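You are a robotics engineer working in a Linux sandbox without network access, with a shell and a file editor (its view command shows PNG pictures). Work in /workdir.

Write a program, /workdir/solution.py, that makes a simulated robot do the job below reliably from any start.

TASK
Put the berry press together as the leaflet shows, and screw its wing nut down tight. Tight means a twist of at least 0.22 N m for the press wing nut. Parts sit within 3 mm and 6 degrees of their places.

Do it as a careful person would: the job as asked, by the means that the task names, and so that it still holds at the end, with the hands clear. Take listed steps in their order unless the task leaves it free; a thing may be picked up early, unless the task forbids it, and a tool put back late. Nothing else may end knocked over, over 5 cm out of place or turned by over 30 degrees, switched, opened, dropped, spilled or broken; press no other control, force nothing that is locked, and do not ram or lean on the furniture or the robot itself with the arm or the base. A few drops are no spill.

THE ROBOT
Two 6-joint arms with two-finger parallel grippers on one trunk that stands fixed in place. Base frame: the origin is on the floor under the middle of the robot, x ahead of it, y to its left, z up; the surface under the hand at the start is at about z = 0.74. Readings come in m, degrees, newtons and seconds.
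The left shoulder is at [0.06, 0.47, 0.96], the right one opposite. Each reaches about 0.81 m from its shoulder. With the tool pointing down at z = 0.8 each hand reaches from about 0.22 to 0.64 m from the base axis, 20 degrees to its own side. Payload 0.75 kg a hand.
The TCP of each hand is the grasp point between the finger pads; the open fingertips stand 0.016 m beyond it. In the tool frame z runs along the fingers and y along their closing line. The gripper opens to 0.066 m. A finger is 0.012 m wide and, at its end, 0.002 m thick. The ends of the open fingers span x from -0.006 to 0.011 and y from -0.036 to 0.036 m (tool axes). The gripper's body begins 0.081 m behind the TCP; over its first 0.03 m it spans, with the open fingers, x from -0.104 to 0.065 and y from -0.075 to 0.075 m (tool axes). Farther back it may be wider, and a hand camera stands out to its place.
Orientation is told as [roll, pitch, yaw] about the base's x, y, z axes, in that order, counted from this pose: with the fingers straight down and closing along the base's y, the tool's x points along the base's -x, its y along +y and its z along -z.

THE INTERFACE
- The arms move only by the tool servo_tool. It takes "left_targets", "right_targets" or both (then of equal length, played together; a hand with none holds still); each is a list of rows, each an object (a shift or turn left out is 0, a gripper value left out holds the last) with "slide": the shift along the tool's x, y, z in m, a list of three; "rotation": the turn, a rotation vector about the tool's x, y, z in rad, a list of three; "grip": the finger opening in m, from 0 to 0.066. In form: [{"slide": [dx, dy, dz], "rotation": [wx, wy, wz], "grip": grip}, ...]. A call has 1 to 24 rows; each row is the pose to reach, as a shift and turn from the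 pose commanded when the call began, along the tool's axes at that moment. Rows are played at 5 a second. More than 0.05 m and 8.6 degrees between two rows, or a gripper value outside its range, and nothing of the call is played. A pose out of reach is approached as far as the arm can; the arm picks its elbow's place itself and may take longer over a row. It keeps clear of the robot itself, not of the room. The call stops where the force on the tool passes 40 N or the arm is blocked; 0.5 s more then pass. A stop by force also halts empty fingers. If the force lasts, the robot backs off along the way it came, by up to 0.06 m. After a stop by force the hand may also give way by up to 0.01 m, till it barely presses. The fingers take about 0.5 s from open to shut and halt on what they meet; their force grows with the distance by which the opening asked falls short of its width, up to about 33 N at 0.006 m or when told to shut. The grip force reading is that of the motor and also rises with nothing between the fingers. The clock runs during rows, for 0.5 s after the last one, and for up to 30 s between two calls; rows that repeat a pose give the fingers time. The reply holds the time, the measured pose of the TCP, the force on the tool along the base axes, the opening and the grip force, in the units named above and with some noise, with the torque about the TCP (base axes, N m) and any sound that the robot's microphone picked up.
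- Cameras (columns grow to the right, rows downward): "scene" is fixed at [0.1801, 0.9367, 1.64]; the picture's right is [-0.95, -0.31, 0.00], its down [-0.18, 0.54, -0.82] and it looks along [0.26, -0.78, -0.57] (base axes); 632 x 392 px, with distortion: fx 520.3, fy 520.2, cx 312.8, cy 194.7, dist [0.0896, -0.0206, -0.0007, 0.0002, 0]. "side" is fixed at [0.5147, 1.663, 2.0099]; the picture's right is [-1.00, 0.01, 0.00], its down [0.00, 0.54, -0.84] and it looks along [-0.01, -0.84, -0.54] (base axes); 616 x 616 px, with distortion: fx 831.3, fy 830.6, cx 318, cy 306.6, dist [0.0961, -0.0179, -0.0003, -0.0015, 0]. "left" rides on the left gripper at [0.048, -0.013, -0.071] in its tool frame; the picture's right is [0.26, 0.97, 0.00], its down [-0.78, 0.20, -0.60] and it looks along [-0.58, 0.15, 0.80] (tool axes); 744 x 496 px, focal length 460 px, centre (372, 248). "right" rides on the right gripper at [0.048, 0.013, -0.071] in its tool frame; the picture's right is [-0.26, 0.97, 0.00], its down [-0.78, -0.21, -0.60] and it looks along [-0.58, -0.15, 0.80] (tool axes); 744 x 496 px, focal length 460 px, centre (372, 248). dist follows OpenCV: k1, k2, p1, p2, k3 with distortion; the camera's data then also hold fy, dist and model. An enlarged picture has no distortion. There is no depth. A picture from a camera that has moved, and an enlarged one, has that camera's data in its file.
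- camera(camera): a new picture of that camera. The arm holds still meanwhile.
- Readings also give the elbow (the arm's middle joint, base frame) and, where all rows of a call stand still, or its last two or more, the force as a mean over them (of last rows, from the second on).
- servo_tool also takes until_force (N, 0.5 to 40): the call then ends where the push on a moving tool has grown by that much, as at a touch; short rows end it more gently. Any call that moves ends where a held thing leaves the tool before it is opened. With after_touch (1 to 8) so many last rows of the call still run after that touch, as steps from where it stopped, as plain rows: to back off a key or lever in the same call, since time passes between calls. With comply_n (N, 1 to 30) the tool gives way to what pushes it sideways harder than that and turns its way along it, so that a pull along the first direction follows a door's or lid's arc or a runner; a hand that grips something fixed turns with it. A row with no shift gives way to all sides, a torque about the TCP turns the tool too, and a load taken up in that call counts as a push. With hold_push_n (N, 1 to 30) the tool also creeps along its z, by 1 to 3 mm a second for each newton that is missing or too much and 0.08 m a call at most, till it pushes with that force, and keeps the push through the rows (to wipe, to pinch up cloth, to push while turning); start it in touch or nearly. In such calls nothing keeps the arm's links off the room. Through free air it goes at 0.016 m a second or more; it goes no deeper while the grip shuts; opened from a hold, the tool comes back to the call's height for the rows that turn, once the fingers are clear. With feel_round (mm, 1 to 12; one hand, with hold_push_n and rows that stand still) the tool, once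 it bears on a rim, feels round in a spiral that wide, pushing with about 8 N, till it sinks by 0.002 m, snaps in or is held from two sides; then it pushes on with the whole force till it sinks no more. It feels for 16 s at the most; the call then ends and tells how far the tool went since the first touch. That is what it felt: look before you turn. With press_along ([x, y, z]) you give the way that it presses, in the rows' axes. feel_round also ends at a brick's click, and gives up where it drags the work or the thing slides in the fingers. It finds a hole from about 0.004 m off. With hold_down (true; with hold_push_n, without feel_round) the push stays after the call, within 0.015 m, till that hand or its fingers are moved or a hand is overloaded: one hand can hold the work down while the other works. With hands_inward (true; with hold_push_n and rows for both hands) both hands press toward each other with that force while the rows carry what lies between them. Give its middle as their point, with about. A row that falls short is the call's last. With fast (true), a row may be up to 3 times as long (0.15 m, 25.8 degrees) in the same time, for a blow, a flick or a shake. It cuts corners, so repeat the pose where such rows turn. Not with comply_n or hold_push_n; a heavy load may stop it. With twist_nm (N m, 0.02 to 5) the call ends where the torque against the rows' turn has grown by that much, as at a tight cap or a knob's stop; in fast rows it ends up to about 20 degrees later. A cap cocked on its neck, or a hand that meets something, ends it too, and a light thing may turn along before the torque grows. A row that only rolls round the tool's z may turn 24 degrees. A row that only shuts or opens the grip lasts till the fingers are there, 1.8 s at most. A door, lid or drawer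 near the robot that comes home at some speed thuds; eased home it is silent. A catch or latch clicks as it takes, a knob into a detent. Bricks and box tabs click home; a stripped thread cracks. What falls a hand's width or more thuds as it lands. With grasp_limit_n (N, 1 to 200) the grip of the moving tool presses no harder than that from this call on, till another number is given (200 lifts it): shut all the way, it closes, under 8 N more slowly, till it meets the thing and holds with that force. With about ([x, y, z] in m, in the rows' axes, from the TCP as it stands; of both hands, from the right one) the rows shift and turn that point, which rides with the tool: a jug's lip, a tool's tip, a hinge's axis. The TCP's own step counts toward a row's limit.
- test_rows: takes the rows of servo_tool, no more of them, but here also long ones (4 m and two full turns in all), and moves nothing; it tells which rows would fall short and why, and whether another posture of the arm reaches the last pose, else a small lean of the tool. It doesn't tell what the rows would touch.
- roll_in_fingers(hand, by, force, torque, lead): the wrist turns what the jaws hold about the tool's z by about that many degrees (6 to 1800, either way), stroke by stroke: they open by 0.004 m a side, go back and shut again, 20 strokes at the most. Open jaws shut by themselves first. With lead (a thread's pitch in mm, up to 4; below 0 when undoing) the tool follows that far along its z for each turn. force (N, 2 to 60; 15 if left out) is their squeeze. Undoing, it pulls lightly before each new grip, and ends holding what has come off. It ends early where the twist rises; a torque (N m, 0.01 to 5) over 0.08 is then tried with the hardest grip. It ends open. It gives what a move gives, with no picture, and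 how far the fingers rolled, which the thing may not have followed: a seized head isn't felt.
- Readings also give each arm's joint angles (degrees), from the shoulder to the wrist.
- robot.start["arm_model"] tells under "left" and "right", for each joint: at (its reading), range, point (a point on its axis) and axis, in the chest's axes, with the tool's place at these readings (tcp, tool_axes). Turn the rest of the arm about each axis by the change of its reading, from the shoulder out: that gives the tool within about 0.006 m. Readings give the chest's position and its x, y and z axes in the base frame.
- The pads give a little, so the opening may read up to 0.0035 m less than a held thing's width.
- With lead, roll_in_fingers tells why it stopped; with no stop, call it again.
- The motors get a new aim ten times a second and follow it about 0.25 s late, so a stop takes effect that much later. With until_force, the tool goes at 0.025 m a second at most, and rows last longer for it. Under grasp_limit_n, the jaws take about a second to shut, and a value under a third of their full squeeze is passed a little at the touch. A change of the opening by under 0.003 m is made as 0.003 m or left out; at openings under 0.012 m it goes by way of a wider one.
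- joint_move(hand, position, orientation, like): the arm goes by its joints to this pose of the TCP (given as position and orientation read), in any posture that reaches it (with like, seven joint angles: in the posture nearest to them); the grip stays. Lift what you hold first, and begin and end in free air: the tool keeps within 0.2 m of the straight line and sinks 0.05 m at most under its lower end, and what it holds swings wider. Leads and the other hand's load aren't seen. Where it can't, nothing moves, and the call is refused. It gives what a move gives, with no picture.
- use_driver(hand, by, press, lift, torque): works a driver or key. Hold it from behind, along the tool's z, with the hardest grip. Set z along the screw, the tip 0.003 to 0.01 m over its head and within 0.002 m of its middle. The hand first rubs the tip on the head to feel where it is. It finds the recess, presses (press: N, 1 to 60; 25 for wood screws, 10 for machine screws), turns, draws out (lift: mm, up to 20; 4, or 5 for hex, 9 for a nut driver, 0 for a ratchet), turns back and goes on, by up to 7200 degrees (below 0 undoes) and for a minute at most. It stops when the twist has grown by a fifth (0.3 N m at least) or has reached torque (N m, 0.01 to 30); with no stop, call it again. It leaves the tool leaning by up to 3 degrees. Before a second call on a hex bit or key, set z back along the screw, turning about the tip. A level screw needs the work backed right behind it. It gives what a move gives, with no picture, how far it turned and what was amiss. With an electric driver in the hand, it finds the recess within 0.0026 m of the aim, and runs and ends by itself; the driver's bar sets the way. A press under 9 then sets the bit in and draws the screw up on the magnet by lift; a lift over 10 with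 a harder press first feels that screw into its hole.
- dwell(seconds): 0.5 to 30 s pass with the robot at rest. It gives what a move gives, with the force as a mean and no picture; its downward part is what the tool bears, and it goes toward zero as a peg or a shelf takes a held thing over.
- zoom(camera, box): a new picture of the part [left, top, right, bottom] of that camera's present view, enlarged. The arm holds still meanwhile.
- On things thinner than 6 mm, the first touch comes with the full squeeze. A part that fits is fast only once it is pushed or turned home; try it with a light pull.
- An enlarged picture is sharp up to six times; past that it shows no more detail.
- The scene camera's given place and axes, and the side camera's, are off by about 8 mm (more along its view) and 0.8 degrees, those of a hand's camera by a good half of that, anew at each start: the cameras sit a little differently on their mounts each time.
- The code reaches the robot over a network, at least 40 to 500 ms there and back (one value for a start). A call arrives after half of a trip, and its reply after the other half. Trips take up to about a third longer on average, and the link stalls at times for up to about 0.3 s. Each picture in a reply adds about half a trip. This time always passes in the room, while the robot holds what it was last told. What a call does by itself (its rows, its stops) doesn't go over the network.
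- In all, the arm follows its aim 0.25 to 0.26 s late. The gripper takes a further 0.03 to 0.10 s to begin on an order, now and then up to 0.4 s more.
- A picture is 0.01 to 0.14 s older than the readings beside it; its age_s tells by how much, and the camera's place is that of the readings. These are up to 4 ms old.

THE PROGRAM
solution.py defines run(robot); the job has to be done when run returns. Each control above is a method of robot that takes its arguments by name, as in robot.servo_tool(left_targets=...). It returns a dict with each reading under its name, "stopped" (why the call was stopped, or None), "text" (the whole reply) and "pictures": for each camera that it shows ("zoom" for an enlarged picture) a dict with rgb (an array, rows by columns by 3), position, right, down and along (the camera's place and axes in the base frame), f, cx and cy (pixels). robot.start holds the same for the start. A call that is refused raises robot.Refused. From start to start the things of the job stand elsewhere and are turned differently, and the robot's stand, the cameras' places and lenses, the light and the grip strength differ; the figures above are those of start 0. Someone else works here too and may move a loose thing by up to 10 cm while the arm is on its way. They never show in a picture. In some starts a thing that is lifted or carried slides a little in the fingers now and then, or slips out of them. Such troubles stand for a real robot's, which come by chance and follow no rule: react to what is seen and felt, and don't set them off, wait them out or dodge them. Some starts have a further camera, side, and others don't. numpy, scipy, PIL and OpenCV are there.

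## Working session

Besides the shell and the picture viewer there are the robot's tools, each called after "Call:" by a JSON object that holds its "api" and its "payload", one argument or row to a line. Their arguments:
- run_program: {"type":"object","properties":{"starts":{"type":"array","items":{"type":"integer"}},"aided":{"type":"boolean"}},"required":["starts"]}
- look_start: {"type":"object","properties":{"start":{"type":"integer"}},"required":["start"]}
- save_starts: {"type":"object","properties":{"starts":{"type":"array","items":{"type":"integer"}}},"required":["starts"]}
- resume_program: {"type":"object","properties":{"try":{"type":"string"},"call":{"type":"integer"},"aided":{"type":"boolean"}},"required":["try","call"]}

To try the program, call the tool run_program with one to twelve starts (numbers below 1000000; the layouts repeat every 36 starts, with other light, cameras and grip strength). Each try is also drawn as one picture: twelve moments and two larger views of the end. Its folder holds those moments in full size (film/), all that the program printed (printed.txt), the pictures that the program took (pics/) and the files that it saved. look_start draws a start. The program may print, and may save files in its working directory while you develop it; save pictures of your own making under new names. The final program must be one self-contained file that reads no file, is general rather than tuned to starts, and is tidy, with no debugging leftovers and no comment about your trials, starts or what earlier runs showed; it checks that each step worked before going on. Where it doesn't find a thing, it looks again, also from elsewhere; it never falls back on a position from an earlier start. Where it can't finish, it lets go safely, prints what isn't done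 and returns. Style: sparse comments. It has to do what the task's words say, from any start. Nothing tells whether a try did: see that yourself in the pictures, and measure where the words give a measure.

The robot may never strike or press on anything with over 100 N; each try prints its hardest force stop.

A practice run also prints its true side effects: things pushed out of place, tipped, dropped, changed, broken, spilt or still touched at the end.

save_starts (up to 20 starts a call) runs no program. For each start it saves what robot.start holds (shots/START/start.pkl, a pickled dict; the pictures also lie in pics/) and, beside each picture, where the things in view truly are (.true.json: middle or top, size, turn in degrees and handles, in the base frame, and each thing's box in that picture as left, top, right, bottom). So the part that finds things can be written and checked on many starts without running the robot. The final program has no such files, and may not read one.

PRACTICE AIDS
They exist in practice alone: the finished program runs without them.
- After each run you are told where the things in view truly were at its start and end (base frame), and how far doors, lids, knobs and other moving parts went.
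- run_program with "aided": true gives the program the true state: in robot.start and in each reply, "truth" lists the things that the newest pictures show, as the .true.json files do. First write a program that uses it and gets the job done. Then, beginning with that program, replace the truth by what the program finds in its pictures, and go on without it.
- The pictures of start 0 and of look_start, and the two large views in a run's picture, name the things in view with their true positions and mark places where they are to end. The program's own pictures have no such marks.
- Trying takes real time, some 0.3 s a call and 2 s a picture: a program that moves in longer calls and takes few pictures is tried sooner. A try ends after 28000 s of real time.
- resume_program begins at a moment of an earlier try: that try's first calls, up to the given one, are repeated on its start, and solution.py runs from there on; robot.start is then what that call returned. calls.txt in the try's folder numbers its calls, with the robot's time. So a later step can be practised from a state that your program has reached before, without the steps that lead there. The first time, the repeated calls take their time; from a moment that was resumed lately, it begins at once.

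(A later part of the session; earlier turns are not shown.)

```bash
cd /workdir && cat src/c_shapes.py src/d_arm.py
```

```text
# ---------------------------------------------------------------- the things (sizes in mm)

TABLE = 0.74
SOCKET_RADIUS, FLOOR, SOCKET_TOP, ROD_TOP = 56 * MM, 40 * MM, 54.2 * MM, 205 * MM
STAVE = np.array([30, 10, 110]) * MM
RACK_FLOOR, RACK_TOP = 8 * MM, 20 * MM
RACK_SLOTS = [(i * 48 * MM, j * 64 * MM) for j in (1, 0, -1) for i in (-1, 0, 1)]
LUG_RADIUS, LUG_TOP, HOOP_LEDGE = 59.8 * MM, 36.5 * MM, 15.8 * MM
FINGERTIP = np.array([3.3, 0, 18]) * MM


def mm(*values):
    return np.array(values, float) * MM


def base_shape():
    s = Shape(2.5 * MM)
    s.box(pose(mm(0, 0, 5.4)), mm(199.8, 210.1, 10.8), 1.5 * MM, bottom=0.3)
    for x in (-87.1, 87.1):
        for y in (-92, 92):
            s.circle(4 * MM, 13.6 * MM, mm(x, y))
    for r, z, w in ((84.7, 53.1, 1), (80.7, 53.1, 1), (84.7, 41.2, 1), (80.7, 40, 0.3), (3.9, 205, 1)):
        s.circle(r * MM, z * MM, weight=w)
    s.tube(*mm(80.7, 84.7, 41.2, 53.1))
    s.tube(*mm(0, 82.7, 37, 40))
    s.tube(*mm(0, 5.85, 40, 203))
    s.barrel(5.85 * MM, mm(0, 0, 40), mm(0, 0, 203))
    s.block(pose(mm(-96, 0, 43.5)), mm(24, 9, 9))
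    for k in range(9):
        T = upright((0, 0, 0), np.pi + k * 40 * DEG)
        for r, half, z, w in ((45.9, 16.7, 54.2, 1), (66.1, 18.3, 54.2, 1), (45.9, 16.7, 40, 0.4),
                              (50.5, 15.5, 52.6, 0.7), (61.4, 15.5, 52.6, 0.7)):
            s.line(apply(T, mm(r, -half, z)), apply(T, mm(r, half, z)), weight=w)
        for y in (-1, 1):
            s.line(apply(T, mm(50.5, y * 15.5, 52.6)), apply(T, mm(61.4, y * 15.5, 52.6)), weight=0.7)
            s.line(apply(T, mm(52.5, y * 18.3, 54.2)), apply(T, mm(66.1, y * 18.3, 54.2)), weight=0.7)
            s.block(T @ pose(mm(56, y * 16.9, 46.3)), mm(11, 2.8, 12.6))
        s.block(T @ pose(mm(48.2, 0, 46.3)), mm(4.6, 33.4, 12.6))
        s.block(T @ pose(mm(63.7, 0, 46.3)), mm(4.7, 36.6, 12.6))
    return s


def rack_shape(full=False):
    s = Shape(2.5 * MM)
    s.box(pose(mm(0, 0, 3.9)), mm(132.1, 190.3, 7.7), 1.5 * MM, bottom=0.4)
    for x, y in RACK_SLOTS:
        s.box(pose([x, y, 14 * MM]), mm(21.8, 36.7, 12), bottom=0.3, weight=0.7)
        if full:
            s.box(pose([x, y, RACK_FLOOR + STAVE[2] / 2]), STAVE[[1, 0, 2]], bottom=0)
    return s


def stave_shape():
    s = Shape(1.5 * MM)
    s.box(pose([0, 0, STAVE[2] / 2]), mm(30.1, 9.9, 110), 0.8 * MM)
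    return s


def turned_shape(steps):
    s, low = Shape(1.5 * MM), 0.0
    for r, z in np.array(steps) * MM:
        s.circle(r, z)
        s.circle(r, low, weight=0.6)
        s.barrel(r, [0, 0, low], [0, 0, z])
        s.tube(6.6 * MM, r, low, z)
        low = z
    s.circle(6.6 * MM, low)
    return s


def ring_shape(r, height, bevel):
    s = Shape(1.5 * MM)
    for radius, inset, w in ((r - bevel, 0, 1), (r, bevel, 0.6 * bevel), (8.65, 0, 0.6), (6.6, 2, 1)):
        for z in (inset, height - inset) if w else ():
            s.circle(radius * MM, z * MM, weight=w)
    s.barrel(r * MM, mm(0, 0, bevel), mm(0, 0, height - bevel))
    for inner, outer, inset in ((8.65, r - bevel, 0), (8.65, r, bevel), (6.6, r, 2)):
        s.tube(*mm(inner, outer, inset, height - inset))
    return s


def hoop_shape():
    s = Shape(2 * MM)
    for r, z, w in ((68.3, 0, 1), (68.3, 18.8, 1), (51.8, 18.8, 1), (51.8, 15.8, 0.6), (65.2, 0, 0.4)):
        s.circle(r * MM, z * MM, weight=w)
    s.barrel(68.3 * MM, mm(0, 0, 0), mm(0, 0, 18.8))
    s.tube(*mm(65.2, 68.3, 0, 18.8))
    s.tube(*mm(51.8, 68.3, 15.8, 18.8))
    for x in (-LUG_RADIUS, LUG_RADIUS):
        s.box(pose([x, 0, 27.6 * MM]), mm(5.9, 23.9, 17.6), 1.5 * MM, bottom=0, weight=1.5)
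    return s


def nut_shape():
    s = Shape(1 * MM)
    for r, z in ((13.7, 0), (11.95, 18), (6.2, 18)):
        s.circle(r * MM, z * MM)
    for side in (1, -1):
        s.line(mm(0, 0, 0), mm(0, 0, 18), rounding=side * np.linspace(13.6, 12.05, 16) * MM, n=16)
    for k in range(3):
        s.tube(*mm(6.2, 13.1 - 0.58 * k, 6 * k, 6 * k + 6))
    wing = ((12.6, 4.95), (29.6, 14.3), (33.5, 25.8), (28.2, 34.9), (17.95, 32.55), (10.4, 18))
    for side in (1, -1):
        for y in (-2.65, 2.65):
            for (x0, z0), (x1, z1) in zip(wing, wing[1:]):
                s.line(mm(side * x0, y, z0), mm(side * x1, y, z1), weight=0.7)
        for corners in ((0, 1, 5, 4), (1, 2, 4, 3)):
            s.wedge([mm(side * wing[i][0], y, wing[i][1]) for y in (-2.45, 2.45) for i in corners])
    return s


def finger_shape(side):
    """One finger, in the tool's axes, with the jaws shut."""
    def at(x, z, outer=0):
        f = (18.05 - z) / 53.05
        return mm(x, side * (0.37 + 4.36 * f + outer * (1.6 + 18 * f)), z)

    s = Shape(1 * MM)
    s.line(at(8.41, 18.05), at(-1.72, 18.05))
    s.line(at(8.41, 18.05, 1), at(19.19, -35, 1))
    s.line(at(-1.72, 18.05), at(-19.12, -35))
    for a, b in (((8.41, 18.05), (19.19, -35)), ((2.41, -0.34), (9.66, -35)), ((2.41, -0.34), (-9.13, -35))):
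        s.line(at(*a), at(*b), weight=0.5)
    s.wedge([at(x, z, o) for o in (0, 1)
              for x, z in ((8.41, 18.05), (-1.72, 18.05), (19.8, -38), (-20.1, -38))])
    for (w0, z0), (w1, z1) in (((20.5, -37), (29.5, -45)), ((29.5, -45), (30.5, -58)), ((30, -58), (18, -80))):
        s.wedge([mm(x, side * y, z) for y in (4.8, 28) for x, z in ((w0, z0), (-w0, z0), (w1, z1), (-w1, z1))])
    return s


def palm_shape():
    s = Shape()
    for side in (-1, 1):
        s.wedge([mm(x * half, side * y, z) for y, half in ((0, 35), (76, 22)) for x in (-1, 1) for z in (-80, -104)])
    s.block(pose(mm(0, 0, -165)), mm(72, 72, 130))
    s.block(pose(mm(-55, 0, -125)), mm(44, 36, 36))
    s.wedge([mm(x, y, z) for y in (-24, 24) for x, z in ((-105, -80), (-66, -99), (-124, -117), (-85, -137))])
    return s


def link_shape(length):
    s = Shape()
    s.block(pose([0, 0, length / 2]), [0.09, 0.08, length + 0.06])
    return s


# ---------------------------------------------------------------- arm geometry

DOWN = np.diag([-1.0, 1.0, -1.0])


def leaning(towards, tilt):
    """The tool's axes when it points down, leaning by tilt towards a compass angle."""
    return rot(EZ * towards) @ rot(-EY * tilt) @ DOWN


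def about(axis, angles):
    """Rotation matrices about the y (1) or z (2) axis."""
    i, j = (2, 0) if axis == 1 else (0, 1)
    R = np.zeros(np.shape(angles) + (3, 3))
    R[..., axis, axis] = 1
    R[..., i, i] = R[..., j, j] = np.cos(angles)
    R[..., j, i] = np.sin(angles)
    R[..., i, j] = -R[..., j, i]
    return R


def between(A, B, n):
    """n poses on the straight way from A (left out) to B."""
    d = gap(A, B)
    return np.array([A @ step(d * (i + 1) / n) for i in range(n)])


def read_pose(reply, hand):
    R = Rotation.from_euler('xyz', reply[hand + '_orientation'], degrees=True).as_matrix()
    return pose(reply[hand + '_position'], R @ DOWN)


class Chain:
    """One arm's kinematics. Joints: swing, shoulder, elbow, forearm roll, wrist, tool roll."""

    def __init__(self, model, chest):
        self.use = [i for i, axis in enumerate(model['axis']) if np.any(axis)]
        self.shoulder, elbow, wrist = (np.array(model['point'])[self.use] + chest)[[1, 2, 4]]
        tool = pose(model['tcp'] + chest, np.array(model['tool_axes']).T)
        ends = [self.shoulder, elbow, wrist, tool[:3, 3]]
        self.upper, self.fore, self.hand = np.linalg.norm(np.diff(ends, axis=0), axis=1)
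        q = self.inverse(tool)
        self.signs = np.sign((self.axes(q)[1] * np.array(model['axis'])[self.use]).sum(1))
        self.zero = q - self.signs * np.radians(model['at'])[self.use]
        self.limits = np.sort(self.zero + self.signs * np.radians(model['range'])[self.use].T, axis=0)
        self.limits[0, 2] = 14 * DEG  # short of the stretched elbow
        self.limits[0, 4] = 10 * DEG  # short of the straight wrist

    def links(self, q):
        """The poses of upper arm, forearm and tool."""
        swing = about(2, q[..., 0])
        R = [swing @ about(1, q[..., 1]), swing @ about(1, q[..., 1] + q[..., 2])]
        R.append(R[1] @ about(2, q[..., 3]) @ about(1, q[..., 4]) @ about(2, q[..., 5]))
        elbow = self.shoulder + self.upper * R[0][..., 2]
        tcp = elbow + self.fore * R[1][..., 2] + self.hand * R[2][..., 2]
        T = np.zeros((3,) + q.shape[:-1] + (4, 4))
        T[..., 3, 3] = 1
        for i, p in enumerate((self.shoulder, elbow, tcp)):
            T[i, ..., :3, :3], T[i, ..., :3, 3] = R[i], p
        return T

    def forward(self, q):
        return self.links(q)[2]

    def axes(self, q):
        upper, fore, tool = self.links(q)
        wrist = tool[:3, 3] - self.hand * tool[:3, 2]
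        points = [self.shoulder, self.shoulder, fore[:3, 3], wrist, wrist, wrist]
        pitch = fore[:3, :3] @ about(2, q[3])[:, 1]
        return np.array(points), np.array([EZ, upper[:3, 1], upper[:3, 1], fore[:3, 2], pitch, tool[:3, 2]])

    def jacobian(self, q):
        """The TCP's shift and turn per joint, in the base's axes."""
        points, axes = self.axes(q)
        return np.r_[np.cross(axes, self.forward(q)[:3, 3] - points).T, axes.T]

    def inverse(self, T):
        """The joints for a pose; beyond reach, the elbow's angle comes out below zero."""
        w = T[..., :3, 3] - self.hand * T[..., :3, 2] - self.shoulder
        cosine = ((w * w).sum(-1) - self.upper ** 2 - self.fore ** 2) / (2 * self.upper * self.fore)
        bend = np.arccos(np.clip(cosine, -1, 1))
        swing = np.arctan2(w[..., 1], w[..., 0])
        lift = (np.arctan2(np.hypot(w[..., 0], w[..., 1]), w[..., 2])
                - np.arctan2(self.fore * np.sin(bend), self.upper + self.fore * np.cos(bend)))
        W = np.swapaxes(about(2, swing) @ about(1, lift + bend), -1, -2) @ T[..., :3, :3]
        return np.stack([swing, lift, np.where(cosine > 1, 1 - cosine, bend),
                         np.arctan2(W[..., 1, 2], W[..., 0, 2]), np.arccos(np.clip(W[..., 2, 2], -1, 1)),
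                         np.arctan2(W[..., 2, 1], -W[..., 2, 0])], -1)

    def room(self, q):
        """How far the joints are from their nearest limit."""
        return np.minimum(q - self.limits[0], self.limits[1] - q).min(-1)


class ArmError:
    """A Kalman filter for how far the tool truly lies from where the motors read it.

    State: joint offsets, their slopes, a tool offset, a shift, and a local remainder.
    """

    LOCAL = np.r_[np.full(3, 0.7 * MM), np.full(3, 0.15 * DEG)]

    def __init__(self, chain):
        self.chain, self.x = chain, np.zeros(27)
        self.middle = np.array([0, 45, 60, 0, 50, 0]) * DEG
        self.P = np.diag(np.r_[np.array([1, 1.2, 1.2, 1.5, 2.5, 2]) * DEG, np.full(6, 0.006),
                               np.full(3, 2 * MM), np.full(3, 0.5 * DEG), np.full(3, 14 * MM),
                               self.LOCAL] ** 2)
        self.last = None

    def joints(self, q):
        return q + self.x[:6] + self.x[6:12] * (q - self.middle)

    def tool_offset(self):
        return step(self.x[12:18] + self.x[21:])

    def true(self, q):
        T = self.chain.forward(self.joints(q)) @ self.tool_offset()
        T[..., :3, 3] += self.x[18:21]
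        return T

    def solve(self, T):
        """The joint readings at which the tool truly stands at T."""
        T = np.array(T)
        T[..., :3, 3] -= self.x[18:21]
        q = self.chain.inverse(T @ inv(self.tool_offset()))
        return (q - self.x[:6] + self.x[6:12] * self.middle) / (1 + self.x[6:12])

    def gain(self, q):
        Rt = self.true(q)[:3, :3].T
        J = np.kron(np.eye(2), Rt) @ self.chain.jacobian(self.joints(q))
        return np.c_[J, J * (q - self.middle), np.eye(6), np.r_[Rt, np.zeros((3, 3))], np.eye(6)]

    def travel(self, q):
        if self.last is not None:
            keep = np.exp(-np.linalg.norm((q - self.last) * [1, 1, 1, 0.5, 0.5, 0.5]) / 0.8)
            scale = np.r_[np.ones(21), np.full(6, keep)]
            self.x, self.P = self.x * scale, self.P * np.outer(scale, scale)
            self.P[21:, 21:] += np.diag(self.LOCAL ** 2) * (1 - keep ** 2)
        self.last = q

    def covariance(self, q):
        H = self.gain(q)
        return H @ self.P @ H.T + spread(0.25, 0.06)

    def learn(self, q, T, cov):
        """Takes in a fitted tool pose, whose fit began from covariance(q)."""
        S = self.covariance(q)
        K = self.P @ self.gain(q).T @ np.linalg.inv(S)
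        self.x = self.x + K @ gap(self.true(q), T)
        self.P = self.P - K @ (S - cov) @ K.T


class Friction:
    """Learns how each joint trails its aim: a sag and a dead band, both growing with its load.

    State: four terms for each joint, then the weight in the hand.
    """

    STIFFNESS = np.array([90, 380, 370, 60, 60, 17])

    def __init__(self, chain):
        self.chain = chain
        self.x = np.array([0, 0, 0.28, 0, 0, 2.2, 0.35, 0.7, 0, 1.7, 0.3, 0.4,
                           0, 0, 0.18, 0, 0, 0, 0.22, 0, 0, 0, 0.28, 0, 0]) * DEG
        self.P = np.diag(np.r_[np.tile(np.array([0.1, 0.4, 0.1, 0.25]) * DEG, 6), 0] ** 2)

    def load(self, weight):
        self.P[24] = self.P[:, 24] = 0
        self.x[24], self.P[24, 24] = weight, (0.5 * weight) ** 2

    def yielding(self, q):
        """How far each joint gives under a newton of weight."""
        return -self.chain.jacobian(q)[2] / self.STIFFNESS

    def levers(self, q):
        upper, fore, hand = np.sin(q[1]), np.sin(q[1] + q[2]), np.sin(q[1] + q[2] + q[4] * np.cos(q[3]))
        return np.array([0, 0.3 * upper + 0.25 * fore + 0.07 * hand, 0.3 * fore + 0.1 * hand,
                         0.3 * np.sin(q[3]) * np.sin(q[4]) * fore, 0.3 * hand, 0])

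    def band(self, q):
        """Each joint rests within half of aim + sag."""
        x, lever = self.x[:24].reshape(6, 4).T, self.levers(q)
        sag = x[0] + x[1] * lever + (self.x[24] * self.yielding(q) if self.x[24] else 0)
        return sag, np.maximum(x[2] + x[3] * np.abs(lever), 0.05 * DEG)

    def rest(self, q, aim):
        sag, half = self.band(q)
        return np.clip(q, aim + sag - half, aim + sag + half)

    def learn(self, q, way, lag, travelled, turning):
        drift = np.r_[np.tile(np.array([0.05, 0.05, 0.04, 0.03]) * DEG, 6), 0] ** 2
        self.P += np.diag(drift) * min(travelled + 0.03, 1)
        used, lever = np.flatnonzero(way), self.levers(q)
        if len(used):
            terms = np.c_[np.ones(6), lever, -way, -way * np.abs(lever)]
            H = np.c_[(np.eye(6)[:, :, None] * terms).reshape(6, 24), self.yielding(q)][used]
            back = np.linalg.inv(self.chain.jacobian(q))[used]
            noise = back @ spread(0.4, 0.13 if turning else 0.035) @ back.T + np.eye(len(used)) * (0.04 * DEG) ** 2
            K = self.P @ H.T @ np.linalg.inv(H @ self.P @ H.T + noise)
            self.x += K @ np.clip(lag[used] - H @ self.x, -0.7 * DEG, 0.7 * DEG)
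            self.P -= K @ H @ self.P

    def slide(self, q, aim, lever, shift):
        """The aim's turn-free shift that moves a point, lever from the TCP, by shift."""
        sag, half = self.band(q)
        J = self.chain.jacobian(q)
        point, joints = J[:3] + np.cross(J[3:].T, lever).T, np.linalg.inv(self.chain.jacobian(aim))[:, :3]
        ways = np.array(list(np.ndindex((3,) * 6))) - 1
        moving = point * np.abs(ways)[:, None]
        A, b = moving @ joints, shift - np.einsum('nij,nj->ni', moving, aim + sag - ways * half - q)
        At = np.swapaxes(A, 1, 2)
        slides = np.linalg.solve(At @ A + 1e-3 * np.eye(3), At @ b[..., None])[..., 0]
        moves = self.rest(q, aim + slides @ joints.T) - q
        cost = (((moves @ point.T - shift) * [1, 1, 0.5]) ** 2).sum(1) + 4e-4 * (slides ** 2).sum(1)
        return slides[np.argmin(cost + 3e-4 * ((moves @ J[3:].T) ** 2).sum(1))]
```

```bash
cd /workdir && cat src/e_hand.py src/f_space.py
```

```text
# ---------------------------------------------------------------- a hand

OPEN = 0.066
FINGERS = {side: finger_shape(side) for side in (1, -1)}
PALM = palm_shape()


class Trouble(Exception):
    """A step did not work."""


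class Stopped(Trouble):
    """The robot broke off a move."""


class Lost(Trouble):
    """A thing is not where it was last seen."""


class Hand:
    def __init__(self, robot, name, listeners):
        self.robot, self.name, self.listeners = robot, name, listeners
        start = robot.start
        self.chain = Chain(start['arm_model'][name], np.array(start['chest position']))
        self.error, self.friction = ArmError(self.chain), Friction(self.chain)
        self.tool = Frame(np.eye(4))
        first = View(start['pictures'][name])
        self.given_mount, self.lens_data = inv(read_pose(start, name)) @ first.given, (first.f, first.size, first.centre)
        self.camera = Frame(self.given_mount, self.tool)
        self.fingers = [Body(FINGERS[side], Frame(np.eye(4), self.tool)) for side in (1, -1)]
        self.lens = Shape()
        self.lens.block(self.given_mount @ pose(mm(0, 0, -9)), mm(19, 19, 19))
        self.links = [Body(link_shape(length), Frame(np.eye(4))) for length in (self.chain.upper, self.chain.fore)]
        self.bodies = self.fingers + self.links + [Body(PALM, self.tool), Body(self.lens, self.tool)]
        self.finger_skin = [np.r_[FINGERS[side].skin(0.012), FINGERS[side].edges[::3, :3]] for side in (1, -1)]
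        self.palm_skin = np.r_[PALM.skin(0.016), self.lens.skin(0.01)]
        upper, fore = (body.shape.skin(0.05) for body in self.links)
        self.link_skin = [upper[upper[:, 2] > 0.15], fore]
        self.held, self.hold, self.aim = None, None, None
        listeners.append(self)
        self.hear(start)

    def hear(self, reply):
        self.angles = reply[self.name + '_joint angles']
        self.width = reply[self.name + '_gripper_width']
        self.squeeze = reply[self.name + '_finger_force']
        self.force = np.array(reply[self.name + '_force'])
        self.torque = np.array(reply[self.name + '_ft_torque'])
        for finger, side in zip(self.fingers, (1, -1)):
            finger.frame.T = pose(EY * side * self.width / 2)
        self.read(read_pose(reply, self.name))

    def read(self, T):
        self.q = self.chain.inverse(T)
        self.error.travel(self.q)
        self.refresh()

    def refresh(self):
        self.tool.T = self.error.true(self.q)
        for link, T in zip(self.links, self.chain.links(self.q)):
            link.frame.T = T

    def bodies_at(self, T):
        """Stand-ins for the hand's bodies with the tool at T."""
        links = zip(self.links, self.chain.links(self.error.solve(T)))
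        return ([Body(link.shape, Frame(F)) for link, F in links]
                + [Body(b.shape, Frame(T @ inv(self.tool.T) @ b.frame.world)) for b in self.bodies if b not in self.links])

    def call(self, control, **arguments):
        reply = getattr(self.robot, control)(**arguments)
        for hand in self.listeners:
            hand.hear(reply)
        return reply

    def picture(self):
        picture = self.robot.camera(camera=self.name)['pictures'][self.name]
        view = View(picture, self.camera)
        self.read(view.given @ inv(self.given_mount))
        return view

    def anchor(self):
        """A joint move on the spot, after which it is sure what the arm is aimed at."""
        q = self.q - self.friction.band(self.q)[0]
        T = self.chain.forward(q)
        like = np.array(self.angles, float)
        like[self.chain.use] = np.degrees((q - self.chain.zero) * self.chain.signs)
        angles = Rotation.from_matrix(T[:3, :3] @ DOWN).as_euler('xyz', degrees=True)
        reply = self.call('joint_move', hand=self.name, position=T[:3, 3].tolist(),
                          orientation=angles.tolist(), like=like.tolist())
        if reply['stopped']:
            raise Stopped('the %s arm was stopped: %s' % (self.name, reply['stopped']))
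        self.aim = T

    def play(self, aims, grip=None, **options):
        """Plays aim poses as rows; rows that turn are played less exactly than those that only shift."""
        rows, last = [], self.aim
        for T in aims:
            d = gap(last, T)
            n = int(max(np.linalg.norm(d[:3]) / 0.045, np.linalg.norm(d[3:]) / (8 * DEG))) + 1
            rows.extend(between(last, T, n))
            last = T
        for i in range(0, len(rows), 24):
            moves = np.round([gap(self.aim, T) for T in rows[i:i + 24]], 8)
            targets = [dict(slide=d[:3].tolist(), rotation=d[3:].tolist()) for d in moves]
            if grip is not None:
                targets[0]['grip'] = float(np.clip(grip, 0, OPEN))
            stopped = self.call('servo_tool', **{self.name + '_targets': targets}, **options)['stopped']
            if stopped:
                self.aim = self.chain.forward(self.q - self.friction.band(self.q)[0])
                raise Stopped('the %s arm was stopped: %s' % (self.name, stopped))
            self.aim = self.aim @ step(moves[-1])

    def follow(self, path, free=True, relax=True, **options):
        """Follows joint readings, aiming ahead of each joint by its friction."""
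        start, last, aims = self.q, self.q, []
        for q in path:
            sag, half = self.friction.band(q)
            way = np.clip((q - last) * len(path) / (0.3 * DEG), -1, 1)
            if not aims:
                aims.append(last - sag + 0.7 * way * half)
            aims.append(q - sag + way * half)
            last = q
        self.play(self.chain.forward(np.array(aims + aims[-1:] + [last - sag] * relax)), **options)
        if free:
            way = np.fix(way) * (way * (self.q - start) > 0.3 * DEG)
            self.friction.learn(self.q, way, self.q - aims[-1], np.linalg.norm(self.q - start), True)

    def glide(self, T, pace=0.006, **options):
        """Moves the tool straight to T, by pace metres a row."""
        d = gap(self.tool.T, T)
        n = int(max(np.linalg.norm(d[:3]), 0.15 * np.linalg.norm(d[3:])) / pace) + 1
        path = self.error.solve(between(self.tool.T, T, n))
        if self.chain.room(path).min() < min(-3 * DEG, self.chain.room(self.q) - DEG):
            raise Trouble('out of the %s arm\'s reach' % self.name)
        self.follow(path, **options)

    def slide(self, target, point=(0, 0, 0), pace=0.004, free=True):
        """Brings a point of the tool straight to target with no turn of the aim."""
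        start, origin = self.q, apply(self.tool.T, point)
        n = int(np.linalg.norm(target - origin) / pace) + 1
        q, aims = start, [self.aim]
        for i in range(n):
            T, aim = self.error.true(q), self.chain.inverse(aims[-1])
            wanted = origin + (target - origin) * (i + 1) / n - apply(T, point)
            aims.append(shifted(aims[-1], self.friction.slide(q, aim, T[:3, :3] @ point, wanted)))
            before, q = q, self.friction.rest(q, self.chain.inverse(aims[-1]))
        self.play(aims[1:] + aims[-1:])
        if free:
            moved = (self.q - start) * (np.abs(self.q - start) > 0.15 * DEG) * (n == 1)
            way = np.sign(np.where(np.abs(q - before) > 0.01 * DEG, q - before, moved))
            self.friction.learn(self.q, way, self.q - self.chain.inverse(self.aim), np.linalg.norm(self.q - start), False)

    def settle(self, target, point=(0, 0, 0), within=0.6 * MM, height=1.5 * MM, tries=6):
        for _ in range(tries):
            miss = target - apply(self.tool.T, point)
            if np.hypot(*miss[:2]) < within and abs(miss[2]) < height:
                return
            self.slide(target - EZ * miss[2] * (abs(miss[2]) < 0.6 * height), point)

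    def lower(self, target, point, pace, slack=0.0, push=12 * MM):
        """Lowers a point of the tool along the plumb line to target; tells how far above it that ended."""
        extra, bias = 0.0, np.zeros(3)
        while True:
            miss = target - apply(self.tool.T, point)
            height, aside = -miss[2], miss * [1, 1, 0]
            if height < 0.8 * MM or extra > (push if height > 2.5 * MM else 3 * MM):
                return height
            spared = aside * min(1, slack / (np.linalg.norm(aside) + 1e-9))
            bias = np.clip(0.8 * bias + 0.5 * (aside - spared), -2.5 * MM, 2.5 * MM)
            down = min(pace, height + 0.5 * MM)
            self.slide(target + bias - 0.5 * spared + EZ * (height - down - extra), point, free=False)
            gone = height - (apply(self.tool.T, point) - target)[2]
            extra = max(extra + np.clip(down - gone, -6 * MM, 2.5 * MM) * (not 0.6 * down < gone < down), 0)

    def lift(self, height):
        """Rises straight up, out of whatever guides the held thing."""
        point = self.held.frame.T[:3, 3] if self.held else np.zeros(3)
        start = apply(self.tool.T, point)
        self.relax()
        for z in np.linspace(0, height, int(height / 0.012) + 2)[1:]:
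            self.slide(start + EZ * z, point, free=False)

    def relax(self):
        """Aims at where the arm stands, so that it neither presses nor creeps."""
        self.play([self.chain.forward(self.q - self.friction.band(self.q)[0])])

    def holding(self):
        return self.held is not None and self.width > max(self.hold.width - 5 * MM, 1.5 * MM)

    def grip(self, width, rows=4):
        self.play([self.aim] * rows, width)
        return self.width


# ---------------------------------------------------------------- free space and paths

class Space:
    """Distances between one moving hand and everything else."""

    FAR = 0.04

    def __init__(self, hand, obstacles, table, width=None, load=None):
        self.hand, self.table = hand, table
        self.obstacles = [(body.shape, inv(body.frame.world)) for body in obstacles]
        width = hand.width if width is None else width
        fingers = [skin + EY * side * width / 2 for skin, side in zip(hand.finger_skin, (1, -1))]
        self.points = np.concatenate(fingers + [hand.palm_skin] + ([] if load is None else [load]))

    def measure(self, T, points):
        X = points @ np.swapaxes(T[:, :3, :3], 1, 2) + T[:, None, :3, 3]
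        low, high = X.min(1), X.max(1)
        least = np.minimum(low[:, 2] - self.table, self.FAR)
        middle, radius = (low + high) / 2, np.linalg.norm(high - low, axis=1) / 2
        for shape, back in self.obstacles:
            c = apply(back, middle)
            off = np.linalg.norm(c - np.clip(c, shape.low, shape.high), axis=1)
            rows = np.flatnonzero(off < radius + self.FAR)
            if len(rows):
                P = apply(back, X[rows])
                i, j = np.nonzero(((P > shape.low - self.FAR) & (P < shape.high + self.FAR)).all(2))
                if len(i):
                    np.minimum.at(least, rows[i], shape.distance(P[i, j]))
        return least

    def clearance(self, Q):
        Q = np.atleast_2d(Q)
        least = self.measure(self.hand.error.true(Q), self.points)
        for T, skin in zip(self.hand.chain.links(Q), self.hand.link_skin):
            least = np.minimum(least, self.measure(T, skin))
        return least

    def rate(self, poses):
        """The least joint room and clearance over tool poses that follow one another."""
        Q = self.hand.error.solve(poses)
        room = self.hand.chain.room(Q).min()
        if room < 0 or (len(Q) > 1 and np.abs(np.diff(Q, axis=0)).max() > 2):
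            return min(room, -1e-3), -1.0
        return room, self.clearance(Q).min()

    def length(self, a, b):
        d = np.abs(b - a)
        return np.linalg.norm(d * [0.6, 0.6, 0.45, 0.13, 0.25, 0.12], axis=-1)

    def passable(self, a, b, need):
        n = int(self.length(a, b) / 0.014) + 2
        Q = a + np.linspace(0, 1, n)[:, None] * (b - a)
        return all((self.clearance(part) > need(part)).all() for part in (Q[2::4], Q) if len(part))

    def route(self, goal):
        """Joint waypoints to goal by a lazily checked road map, or None."""
        start, error, rng = self.hand.q, self.hand.error, np.random.default_rng(0)
        ends = np.array([start, goal])
        tight = self.clearance(ends) - 1.5 * MM

        def need(Q):
            return np.minimum(margin, np.min([c + 0.12 * self.length(e, Q) for c, e in zip(tight, ends)], 0))

        for count, margin in ((50, 0.018), (120, 0.011), (250, 0.005)):
            if self.passable(start, goal, need):
                return [goal]
            poses = [shifted(T, EZ * up - T[:3, 2] * back) for T in error.true(ends)
                     for up, back in ((0, 0.04), (0.04, 0), (0.03, 0.03), (0.02, 0.08))]
            for _ in range(count):
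                share = rng.choice([0, 0, 1, 1, rng.random()])
                T = error.true(start + share * (goal - start))
                inward = unit((self.hand.chain.shoulder - T[:3, 3]) * [1, 1, 0])
                d = EZ * rng.uniform(0, 0.2) + inward * rng.uniform(0, 0.15) * rng.integers(2)
                poses.append(shifted(T, d + rng.normal(0, 0.0003 * count, 3) * rng.integers(2)))
            nodes = error.solve(poses)
            nodes = nodes[self.hand.chain.room(nodes) > 2 * DEG]
            nodes = np.r_[ends, nodes[self.clearance(nodes) > need(nodes)]] if len(nodes) else ends
            cost = self.length(nodes[:, None], nodes[None]) + 0.04
            cost[0, 1] = cost[1, 0] = np.inf
            checked = set()
            for _ in range(4 * count):
                total, before = dijkstra(cost, indices=1, return_predecessors=True)
                if np.isinf(total[0]):
                    break
                way = [0]
                while way[-1] != 1:
                    way.append(before[way[-1]])
                for i, j in zip(way, way[1:]):
                    if (i, j) not in checked and not self.passable(nodes[i], nodes[j], need):
                        cost[i, j] = cost[j, i] = np.inf
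                        break
                    checked.add((i, j))
                else:
                    return list(nodes[way[1:]])
        return None

    def travel(self, route, opening=None, pace=0.03):
        hand = self.hand
        for q in route:
            n = int(1.3 * self.length(hand.q, q) / pace) + 2
            t = np.linspace(0, 1, n + 1)[1:, None]
            eased = 0.4 * t + 0.6 * t * t * (3 - 2 * t)
            hand.follow(hand.q + eased * (q - hand.q), grip=opening)
```

```bash
cd /workdir && cat src/g_cell.py
```

```text
# ---------------------------------------------------------------- the work cell and what is seen in it

def resting(T, mm, deg):
    """The covariance of a thing at T that may have been shifted or turned on its support."""
    A = np.kron(np.eye(2), T[:3, :3].T)
    return A @ spread([mm, mm, 0.3], [0.15, 0.15, deg]) @ A.T


class Thing(Body):
    """A part, with the covariance of its pose; its frame's origin is the middle of its foot."""

    def __init__(self, name, shape, symmetry=0.0):
        super().__init__(shape, Frame(np.eye(4)))
        self.grasps, self.weight = [], 0.3
        self.name, self.symmetry, self.cov = name, symmetry, None
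        self.middle = (shape.low + shape.high) / 2
        self.placed = False
        self.skin = shape.skin(0.009)

    @property
    def centre(self):
        return apply(self.frame.world, self.middle)

    def put(self, T, cov, parent=None):
        self.frame.parent, self.cov = parent, cov
        self.frame.T = np.array(T) if parent is None else inv(parent.world) @ T


class Eye:
    """A camera that stands in the room."""

    def __init__(self, robot, name):
        self.robot, self.name = robot, name
        picture = robot.start['pictures'][name]
        self.whole, self.bulge = View(picture), picture.get('dist', [0])[0]
        self.frame, self.cov = self.whole.frame, spread([10, 10, 14], 0.8)

    def picture(self, centre, radius):
        """An enlarged view of a ball, or None if that is out of sight."""
        whole = self.whole
        uv, depth = whole.project(centre)
        if not whole.inside(uv, 0):
            return None
        off = uv - whole.centre
        uv = whole.centre + off * (1 + self.bulge * (off @ off) / whole.f ** 2)
        half = whole.size * np.clip(radius * whole.f / depth / whole.size.min(), 1 / 12, 0.5)
        uv = np.clip(uv, half, whole.size - half)
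        reply = self.robot.zoom(camera=self.name, box=np.r_[uv - half, uv + half].tolist())
        return View(reply['pictures']['zoom'], self.frame)


class Cell:
    def __init__(self, robot):
        self.hands = []
        self.left, self.right = Hand(robot, 'left', self.hands), Hand(robot, 'right', self.hands)
        self.eyes = [Eye(robot, name) for name in ('scene', 'side') if name in robot.start['pictures']]
        self.table = TABLE
        self.base, self.rack = Thing('base', base_shape(), 2 * np.pi), Thing('rack', rack_shape(True), np.pi)
        self.grid = Thing('drain grid', turned_shape([(43.6, 4), (14, 20)]))
        self.hoop = Thing('basket hoop', hoop_shape(), np.pi)
        self.plate = Thing('pressing plate', turned_shape([(46.8, 11.5), (14.8, 85)]))
        self.block = Thing('pressing block', ring_shape(24.95, 32, 1))
        self.collar = Thing('thrust collar', ring_shape(19, 11, 0))
        self.nut = Thing('wing nut', nut_shape(), np.pi)
        self.parts = [self.grid, self.hoop, self.plate, self.block, self.collar, self.nut]
        self.staves = []
        self.marks = [self.base, self.rack]
        self.things = self.marks + self.parts
        self.trunk = Body(Shape(), Frame(np.eye(4)))
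        self.trunk.shape.block(pose([-0.1, 0, 0.5]), [0.62, 1.4, 0.87])

    def other(self, hand):
        return self.right if hand is self.left else self.left

    def known(self):
        return [thing for thing in self.things if thing.cov is not None]

    def space(self, hand, ignore=(), width=None, load=None, others=None):
        obstacles = [t for t in self.known() if t is not hand.held and t not in ignore]
        if load is None and hand.held:
            load = apply(hand.held.frame.T, hand.held.skin)
        others = self.other(hand).bodies if others is None else others
        return Space(hand, obstacles + others + [self.trunk], self.table, width, load)

    def make_room(self, hand, poses):
        """Takes the other hand aside if it stands near any of the poses."""
        other, load = self.other(hand), apply(hand.held.frame.T, hand.held.skin) if hand.held else None
        if Space(hand, other.bodies, -np.inf, OPEN, load).clearance(hand.error.solve(np.array(poses))).min() < 0.02:
            others = hand.bodies + [body for T in poses for body in hand.bodies_at(T)]
            aside = self.viewpoints(other, poses[-1][:3, 3], (0.21, 0.27), (15, 30), others=others)
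            self.go(other, aside[0] if aside else self.rest_pose(other))

    def go(self, hand, T, opening=None, polite=False):
        space = self.space(hand, width=opening and max(opening, hand.width))
        route = space.route(hand.error.solve(T))
        if route:
            return space.travel(route, opening)
        if polite:
            raise Trouble('no free way for the %s arm' % hand.name)
        self.go(self.other(hand), self.rest_pose(self.other(hand)), polite=True)
        self.go(hand, T, opening, polite=True)

    def rest_pose(self, hand):
        """A drawn-in pose that hides the least of the table from the room's cameras."""
        area = np.array([[x, y, self.table + 0.05] for x in np.linspace(0.4, 0.75, 8) for y in np.linspace(-0.5, 0.3, 17)])
        side, options = np.sign(hand.chain.shoulder[1]), []
        for swing in side * np.radians([-15, 0, 15, 35] if side > 0 else [-15, 0, 12]):
            T = pose(hand.chain.shoulder + 0.2 * heading(swing) + 0.09 * EZ, leaning(swing, 5 * DEG))
            parts = zip([link.shape for link in hand.links] + [PALM], hand.chain.links(hand.chain.inverse(T)))
            hidden = sum(shape.hides(apply(inv(F), eye.frame.T[:3, 3]), apply(inv(F), area), 0.01).sum()
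                         for shape, F in parts for eye in self.eyes)
            options.append((hidden + side * swing, T))
        return min(options, key=lambda option: option[0])[1]

    def rest(self, hand):
        self.go(hand, self.rest_pose(hand))

    def zooms(self, centre, radius):
        return [view for view in (eye.picture(centre, radius) for eye in self.eyes) if view]

    def stage(self, views, subjects, fingers=()):
        """Tells each view what to fit and what only hides; gives the frames that may move."""
        marks = [t for t in self.marks if t.cov is not None and t not in subjects]
        scenery = self.known() + [body for hand in self.hands for body in hand.bodies]
        free = {thing.frame: thing.cov for thing in subjects}
        for view in views:
            owner = next((hand for hand in self.hands if view.frame is hand.camera), None)
            view.bodies = marks + list(subjects) + [f for h in fingers if h is not owner for f in h.fingers]
            view.screens = [b for b in scenery if b not in view.bodies + (owner.links + owner.bodies[-1:] if owner else [])]
        for hand in self.hands:
            if hand in fingers or hand.held in subjects or any(v.frame is hand.camera for v in views):
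                free[hand.tool] = hand.error.covariance(hand.q)
        for eye in self.eyes:
            if any(view.frame is eye.frame for view in views):
                free[eye.frame] = eye.cov + spread(0.1, 0.005)
        return free

    def see(self, views, subjects=(), fingers=(), least=0.45, reach=None, keep=True):
        """Fits the views and takes over the result, unless too few of the expected edges were there."""
        free = self.stage(views, subjects, fingers)
        before = {frame: frame.T.copy() for frame in free}
        for seed in range(3):
            fit = Fit(views, free).run(reach, seed)
            shares = [fit.share(body) for body in subjects] or [fit.share()]
            good = all(share > least and amount > 12 for share, amount in shares)
            if good and keep:
                break
            fit.result = {frame: frame.T for frame in free}
            for frame, T in before.items():
                frame.T = T.copy()
            if not keep:
                return fit
        else:
            return None
        places = [thing.frame.world for thing in subjects]
        for hand in self.hands:
            if hand.tool in free:
                hand.error.learn(hand.q, hand.tool.T, fit.covariance(hand.tool))
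                hand.refresh()
        for eye in self.eyes:
            if eye.frame in free:
                eye.cov = fit.covariance(eye.frame)
        for thing, T in zip(subjects, places):
            thing.put(T, fit.covariance(thing.frame), thing.frame.parent)
        return fit

    def viewpoints(self, hand, point, distances=(0.22, 0.28), slopes=(35, 50), near=None, others=None):
        """Reachable, free tool poses whose camera sees a point above its fingertips; the handiest first."""
        space, found = self.space(hand, width=OPEN, others=others), []
        near = hand.q if near is None else hand.error.solve(near)
        towards = np.arctan2(*(point - hand.chain.shoulder)[1::-1])
        sight = unit(mm(0, 0, 45) - hand.camera.T[:3, 3])
        rise = np.arctan2(-sight[0], sight[2])
        for bearing in towards + np.radians(range(-75, 76, 15)):
            for distance in distances:
                for slope in np.radians(slopes):
                    R = leaning(bearing, np.pi / 2 - slope - rise)
                    T = pose(point - R @ (hand.camera.T[:3, 3] + distance * sight), R)
                    room, clear = space.rate(T[None])
                    if room > 3 * DEG and clear > 0.025:
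                        found.append((space.length(near, hand.error.solve(T)), T))
        return [T for _, T in sorted(found, key=lambda item: item[0])]

    def calibrate(self, hand):
        """Finds where the camera truly sits on the hand, from the fingers in its picture."""
        for attempt in range(6):
            view = hand.picture()
            view.bodies = hand.fingers
            hand.camera.T = hand.given_mount.copy()
            if Fit([view], {hand.camera: spread([3, 3, 6], 0.35)}).run(80, attempt).share()[0] > 0.8:
                return
            self.go(hand, shifted(self.rest_pose(hand), [0.05 + 0.03 * attempt, 0, -0.015 * attempt]))
        raise Trouble('the %s camera does not show its fingers' % hand.name)

    def search(self, thing, view, middle, radius, rests=None, spacing=2.5 * MM):
        """Looks for a thing on the table in one view, and takes over the best place that fits."""
        depth = view.project(middle)[1]
        finder = Finder(view, np.clip(0.65 * spacing * view.f / depth, 1, 12))
        if rests is None:
            rests = [upright((0, 0, 0), a) for a in np.arange(0, thing.symmetry or 0.1, 15 * DEG)]
        was, best, thing.cov = (thing.frame.world, thing.cov), (0.66, None), None
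        self.stage([view], [])
        for score, T in finder.best(thing.shape, rests, np.r_[middle[:2], self.table], radius, spacing):
            if score < 0.24:
                break
            thing.put(T, resting(T, 5, 8))
            fit = self.see([view], [thing], reach=4 * spacing * view.f / depth, keep=False)
            share, amount = fit.share(thing)
            view.bodies, view.screens = [thing], []
            share *= min(1, 1.4 * amount / view.edges(thing, whole=True)[4].sum())
            if share > best[0]:
                best = share, fit.result[thing.frame]
        if best[1] is not None:
            thing.put(best[1], resting(best[1], 5, 8))
            if self.see([view], [thing], reach=4 * spacing * view.f / depth):
                return True
        thing.put(*was)
        return False

    def prospects(self, places, radius):
        """Views of the places, one after another: from the room's cameras, then from the hands."""
        for eye in self.eyes:
            for place in places:
                view = eye.picture(place, radius)
                if view:
                    yield view, place
        for pick in (0, -1):
            for place in places:
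                hand = self.left if place[1] > 0 else self.right
                poses = self.viewpoints(hand, place, (0.28, 0.34), (50, 62))
                if poses:
                    self.go(hand, poses[pick])
                    yield hand.picture(), place

    def locate(self, things, places, radius=0.15, spacing=2.5 * MM):
        """Finds things that stand on the table near any of the places."""
        missing = list(things)
        for view, place in self.prospects(places, radius):
            for thing in list(missing):
                if self.search(thing, view, place, 1.6 * radius, spacing=spacing):
                    missing.remove(thing)
            if not missing:
                return
        raise Trouble('cannot find the ' + ', the '.join(thing.name for thing in missing))

    def survey(self):
        for hand in self.hands:
            hand.anchor()
            self.rest(hand)
            self.calibrate(hand)
        area = [np.array([x, y, self.table]) for y in (0, -0.25, 0.25, -0.45, 0.45) for x in (0.5, 0.68)]
        self.locate([self.base], area, 0.2, 5 * MM)
        self.table = self.base.frame.T[2, 3]
        for eye in self.eyes:
            eye.cov = spread([10, 10, 14], 0.8)
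            for radius in (0.25, 0.14):
                view = eye.picture(self.base.centre, radius)
                if view:
                    self.see([view])
        for hand in self.hands:
            self.train(hand)
        self.locate([self.rack], area[4:] + area[:4], 0.2, 5 * MM)
        self.go(self.left, self.viewpoints(self.left, self.rack.centre, (0.28, 0.34))[0])
        self.rack.cov = resting(self.rack.frame.T, 2, 0.5)
        self.see([self.left.picture()] + self.zooms(self.rack.centre, 0.2), [self.rack])
        self.rest(self.left)
        self.unpack()
        self.locate(self.parts, area[2:4] + area[6:8] + area[:2] + area[4:6] + area[8:])

    def unpack(self):
        """Tells the staves apart from their rack."""
        self.rack.shape = rack_shape()
        for x, y in RACK_SLOTS:
            self.staves.append(Thing('stave', stave_shape(), np.pi))
            self.staves[-1].put(self.rack.frame.T @ upright([x, y, RACK_FLOOR], np.pi / 2), spread(0.7, 0.5))
        self.things += self.staves

    def train(self, hand):
        """Learns the arm's errors from a few different views of the press's base."""
        point, seen = apply(self.base.frame.T, [0, 0, FLOOR]), []
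        for _ in range(8):
            poses = self.viewpoints(hand, point, (0.26, 0.32), (38, 55))
            if seen:
                Q = hand.error.solve(np.array(poses))
                poses = [poses[np.argmax(np.linalg.norm(Q[:, None] - seen, axis=2).min(1))]]
            self.go(hand, poses[0])
            seen.append(hand.q)
            if self.see([hand.picture()], least=0.6) and len(seen) >= 3:
                return self.rest(hand)
        raise Trouble('the %s hand cannot make out the base' % hand.name)
```

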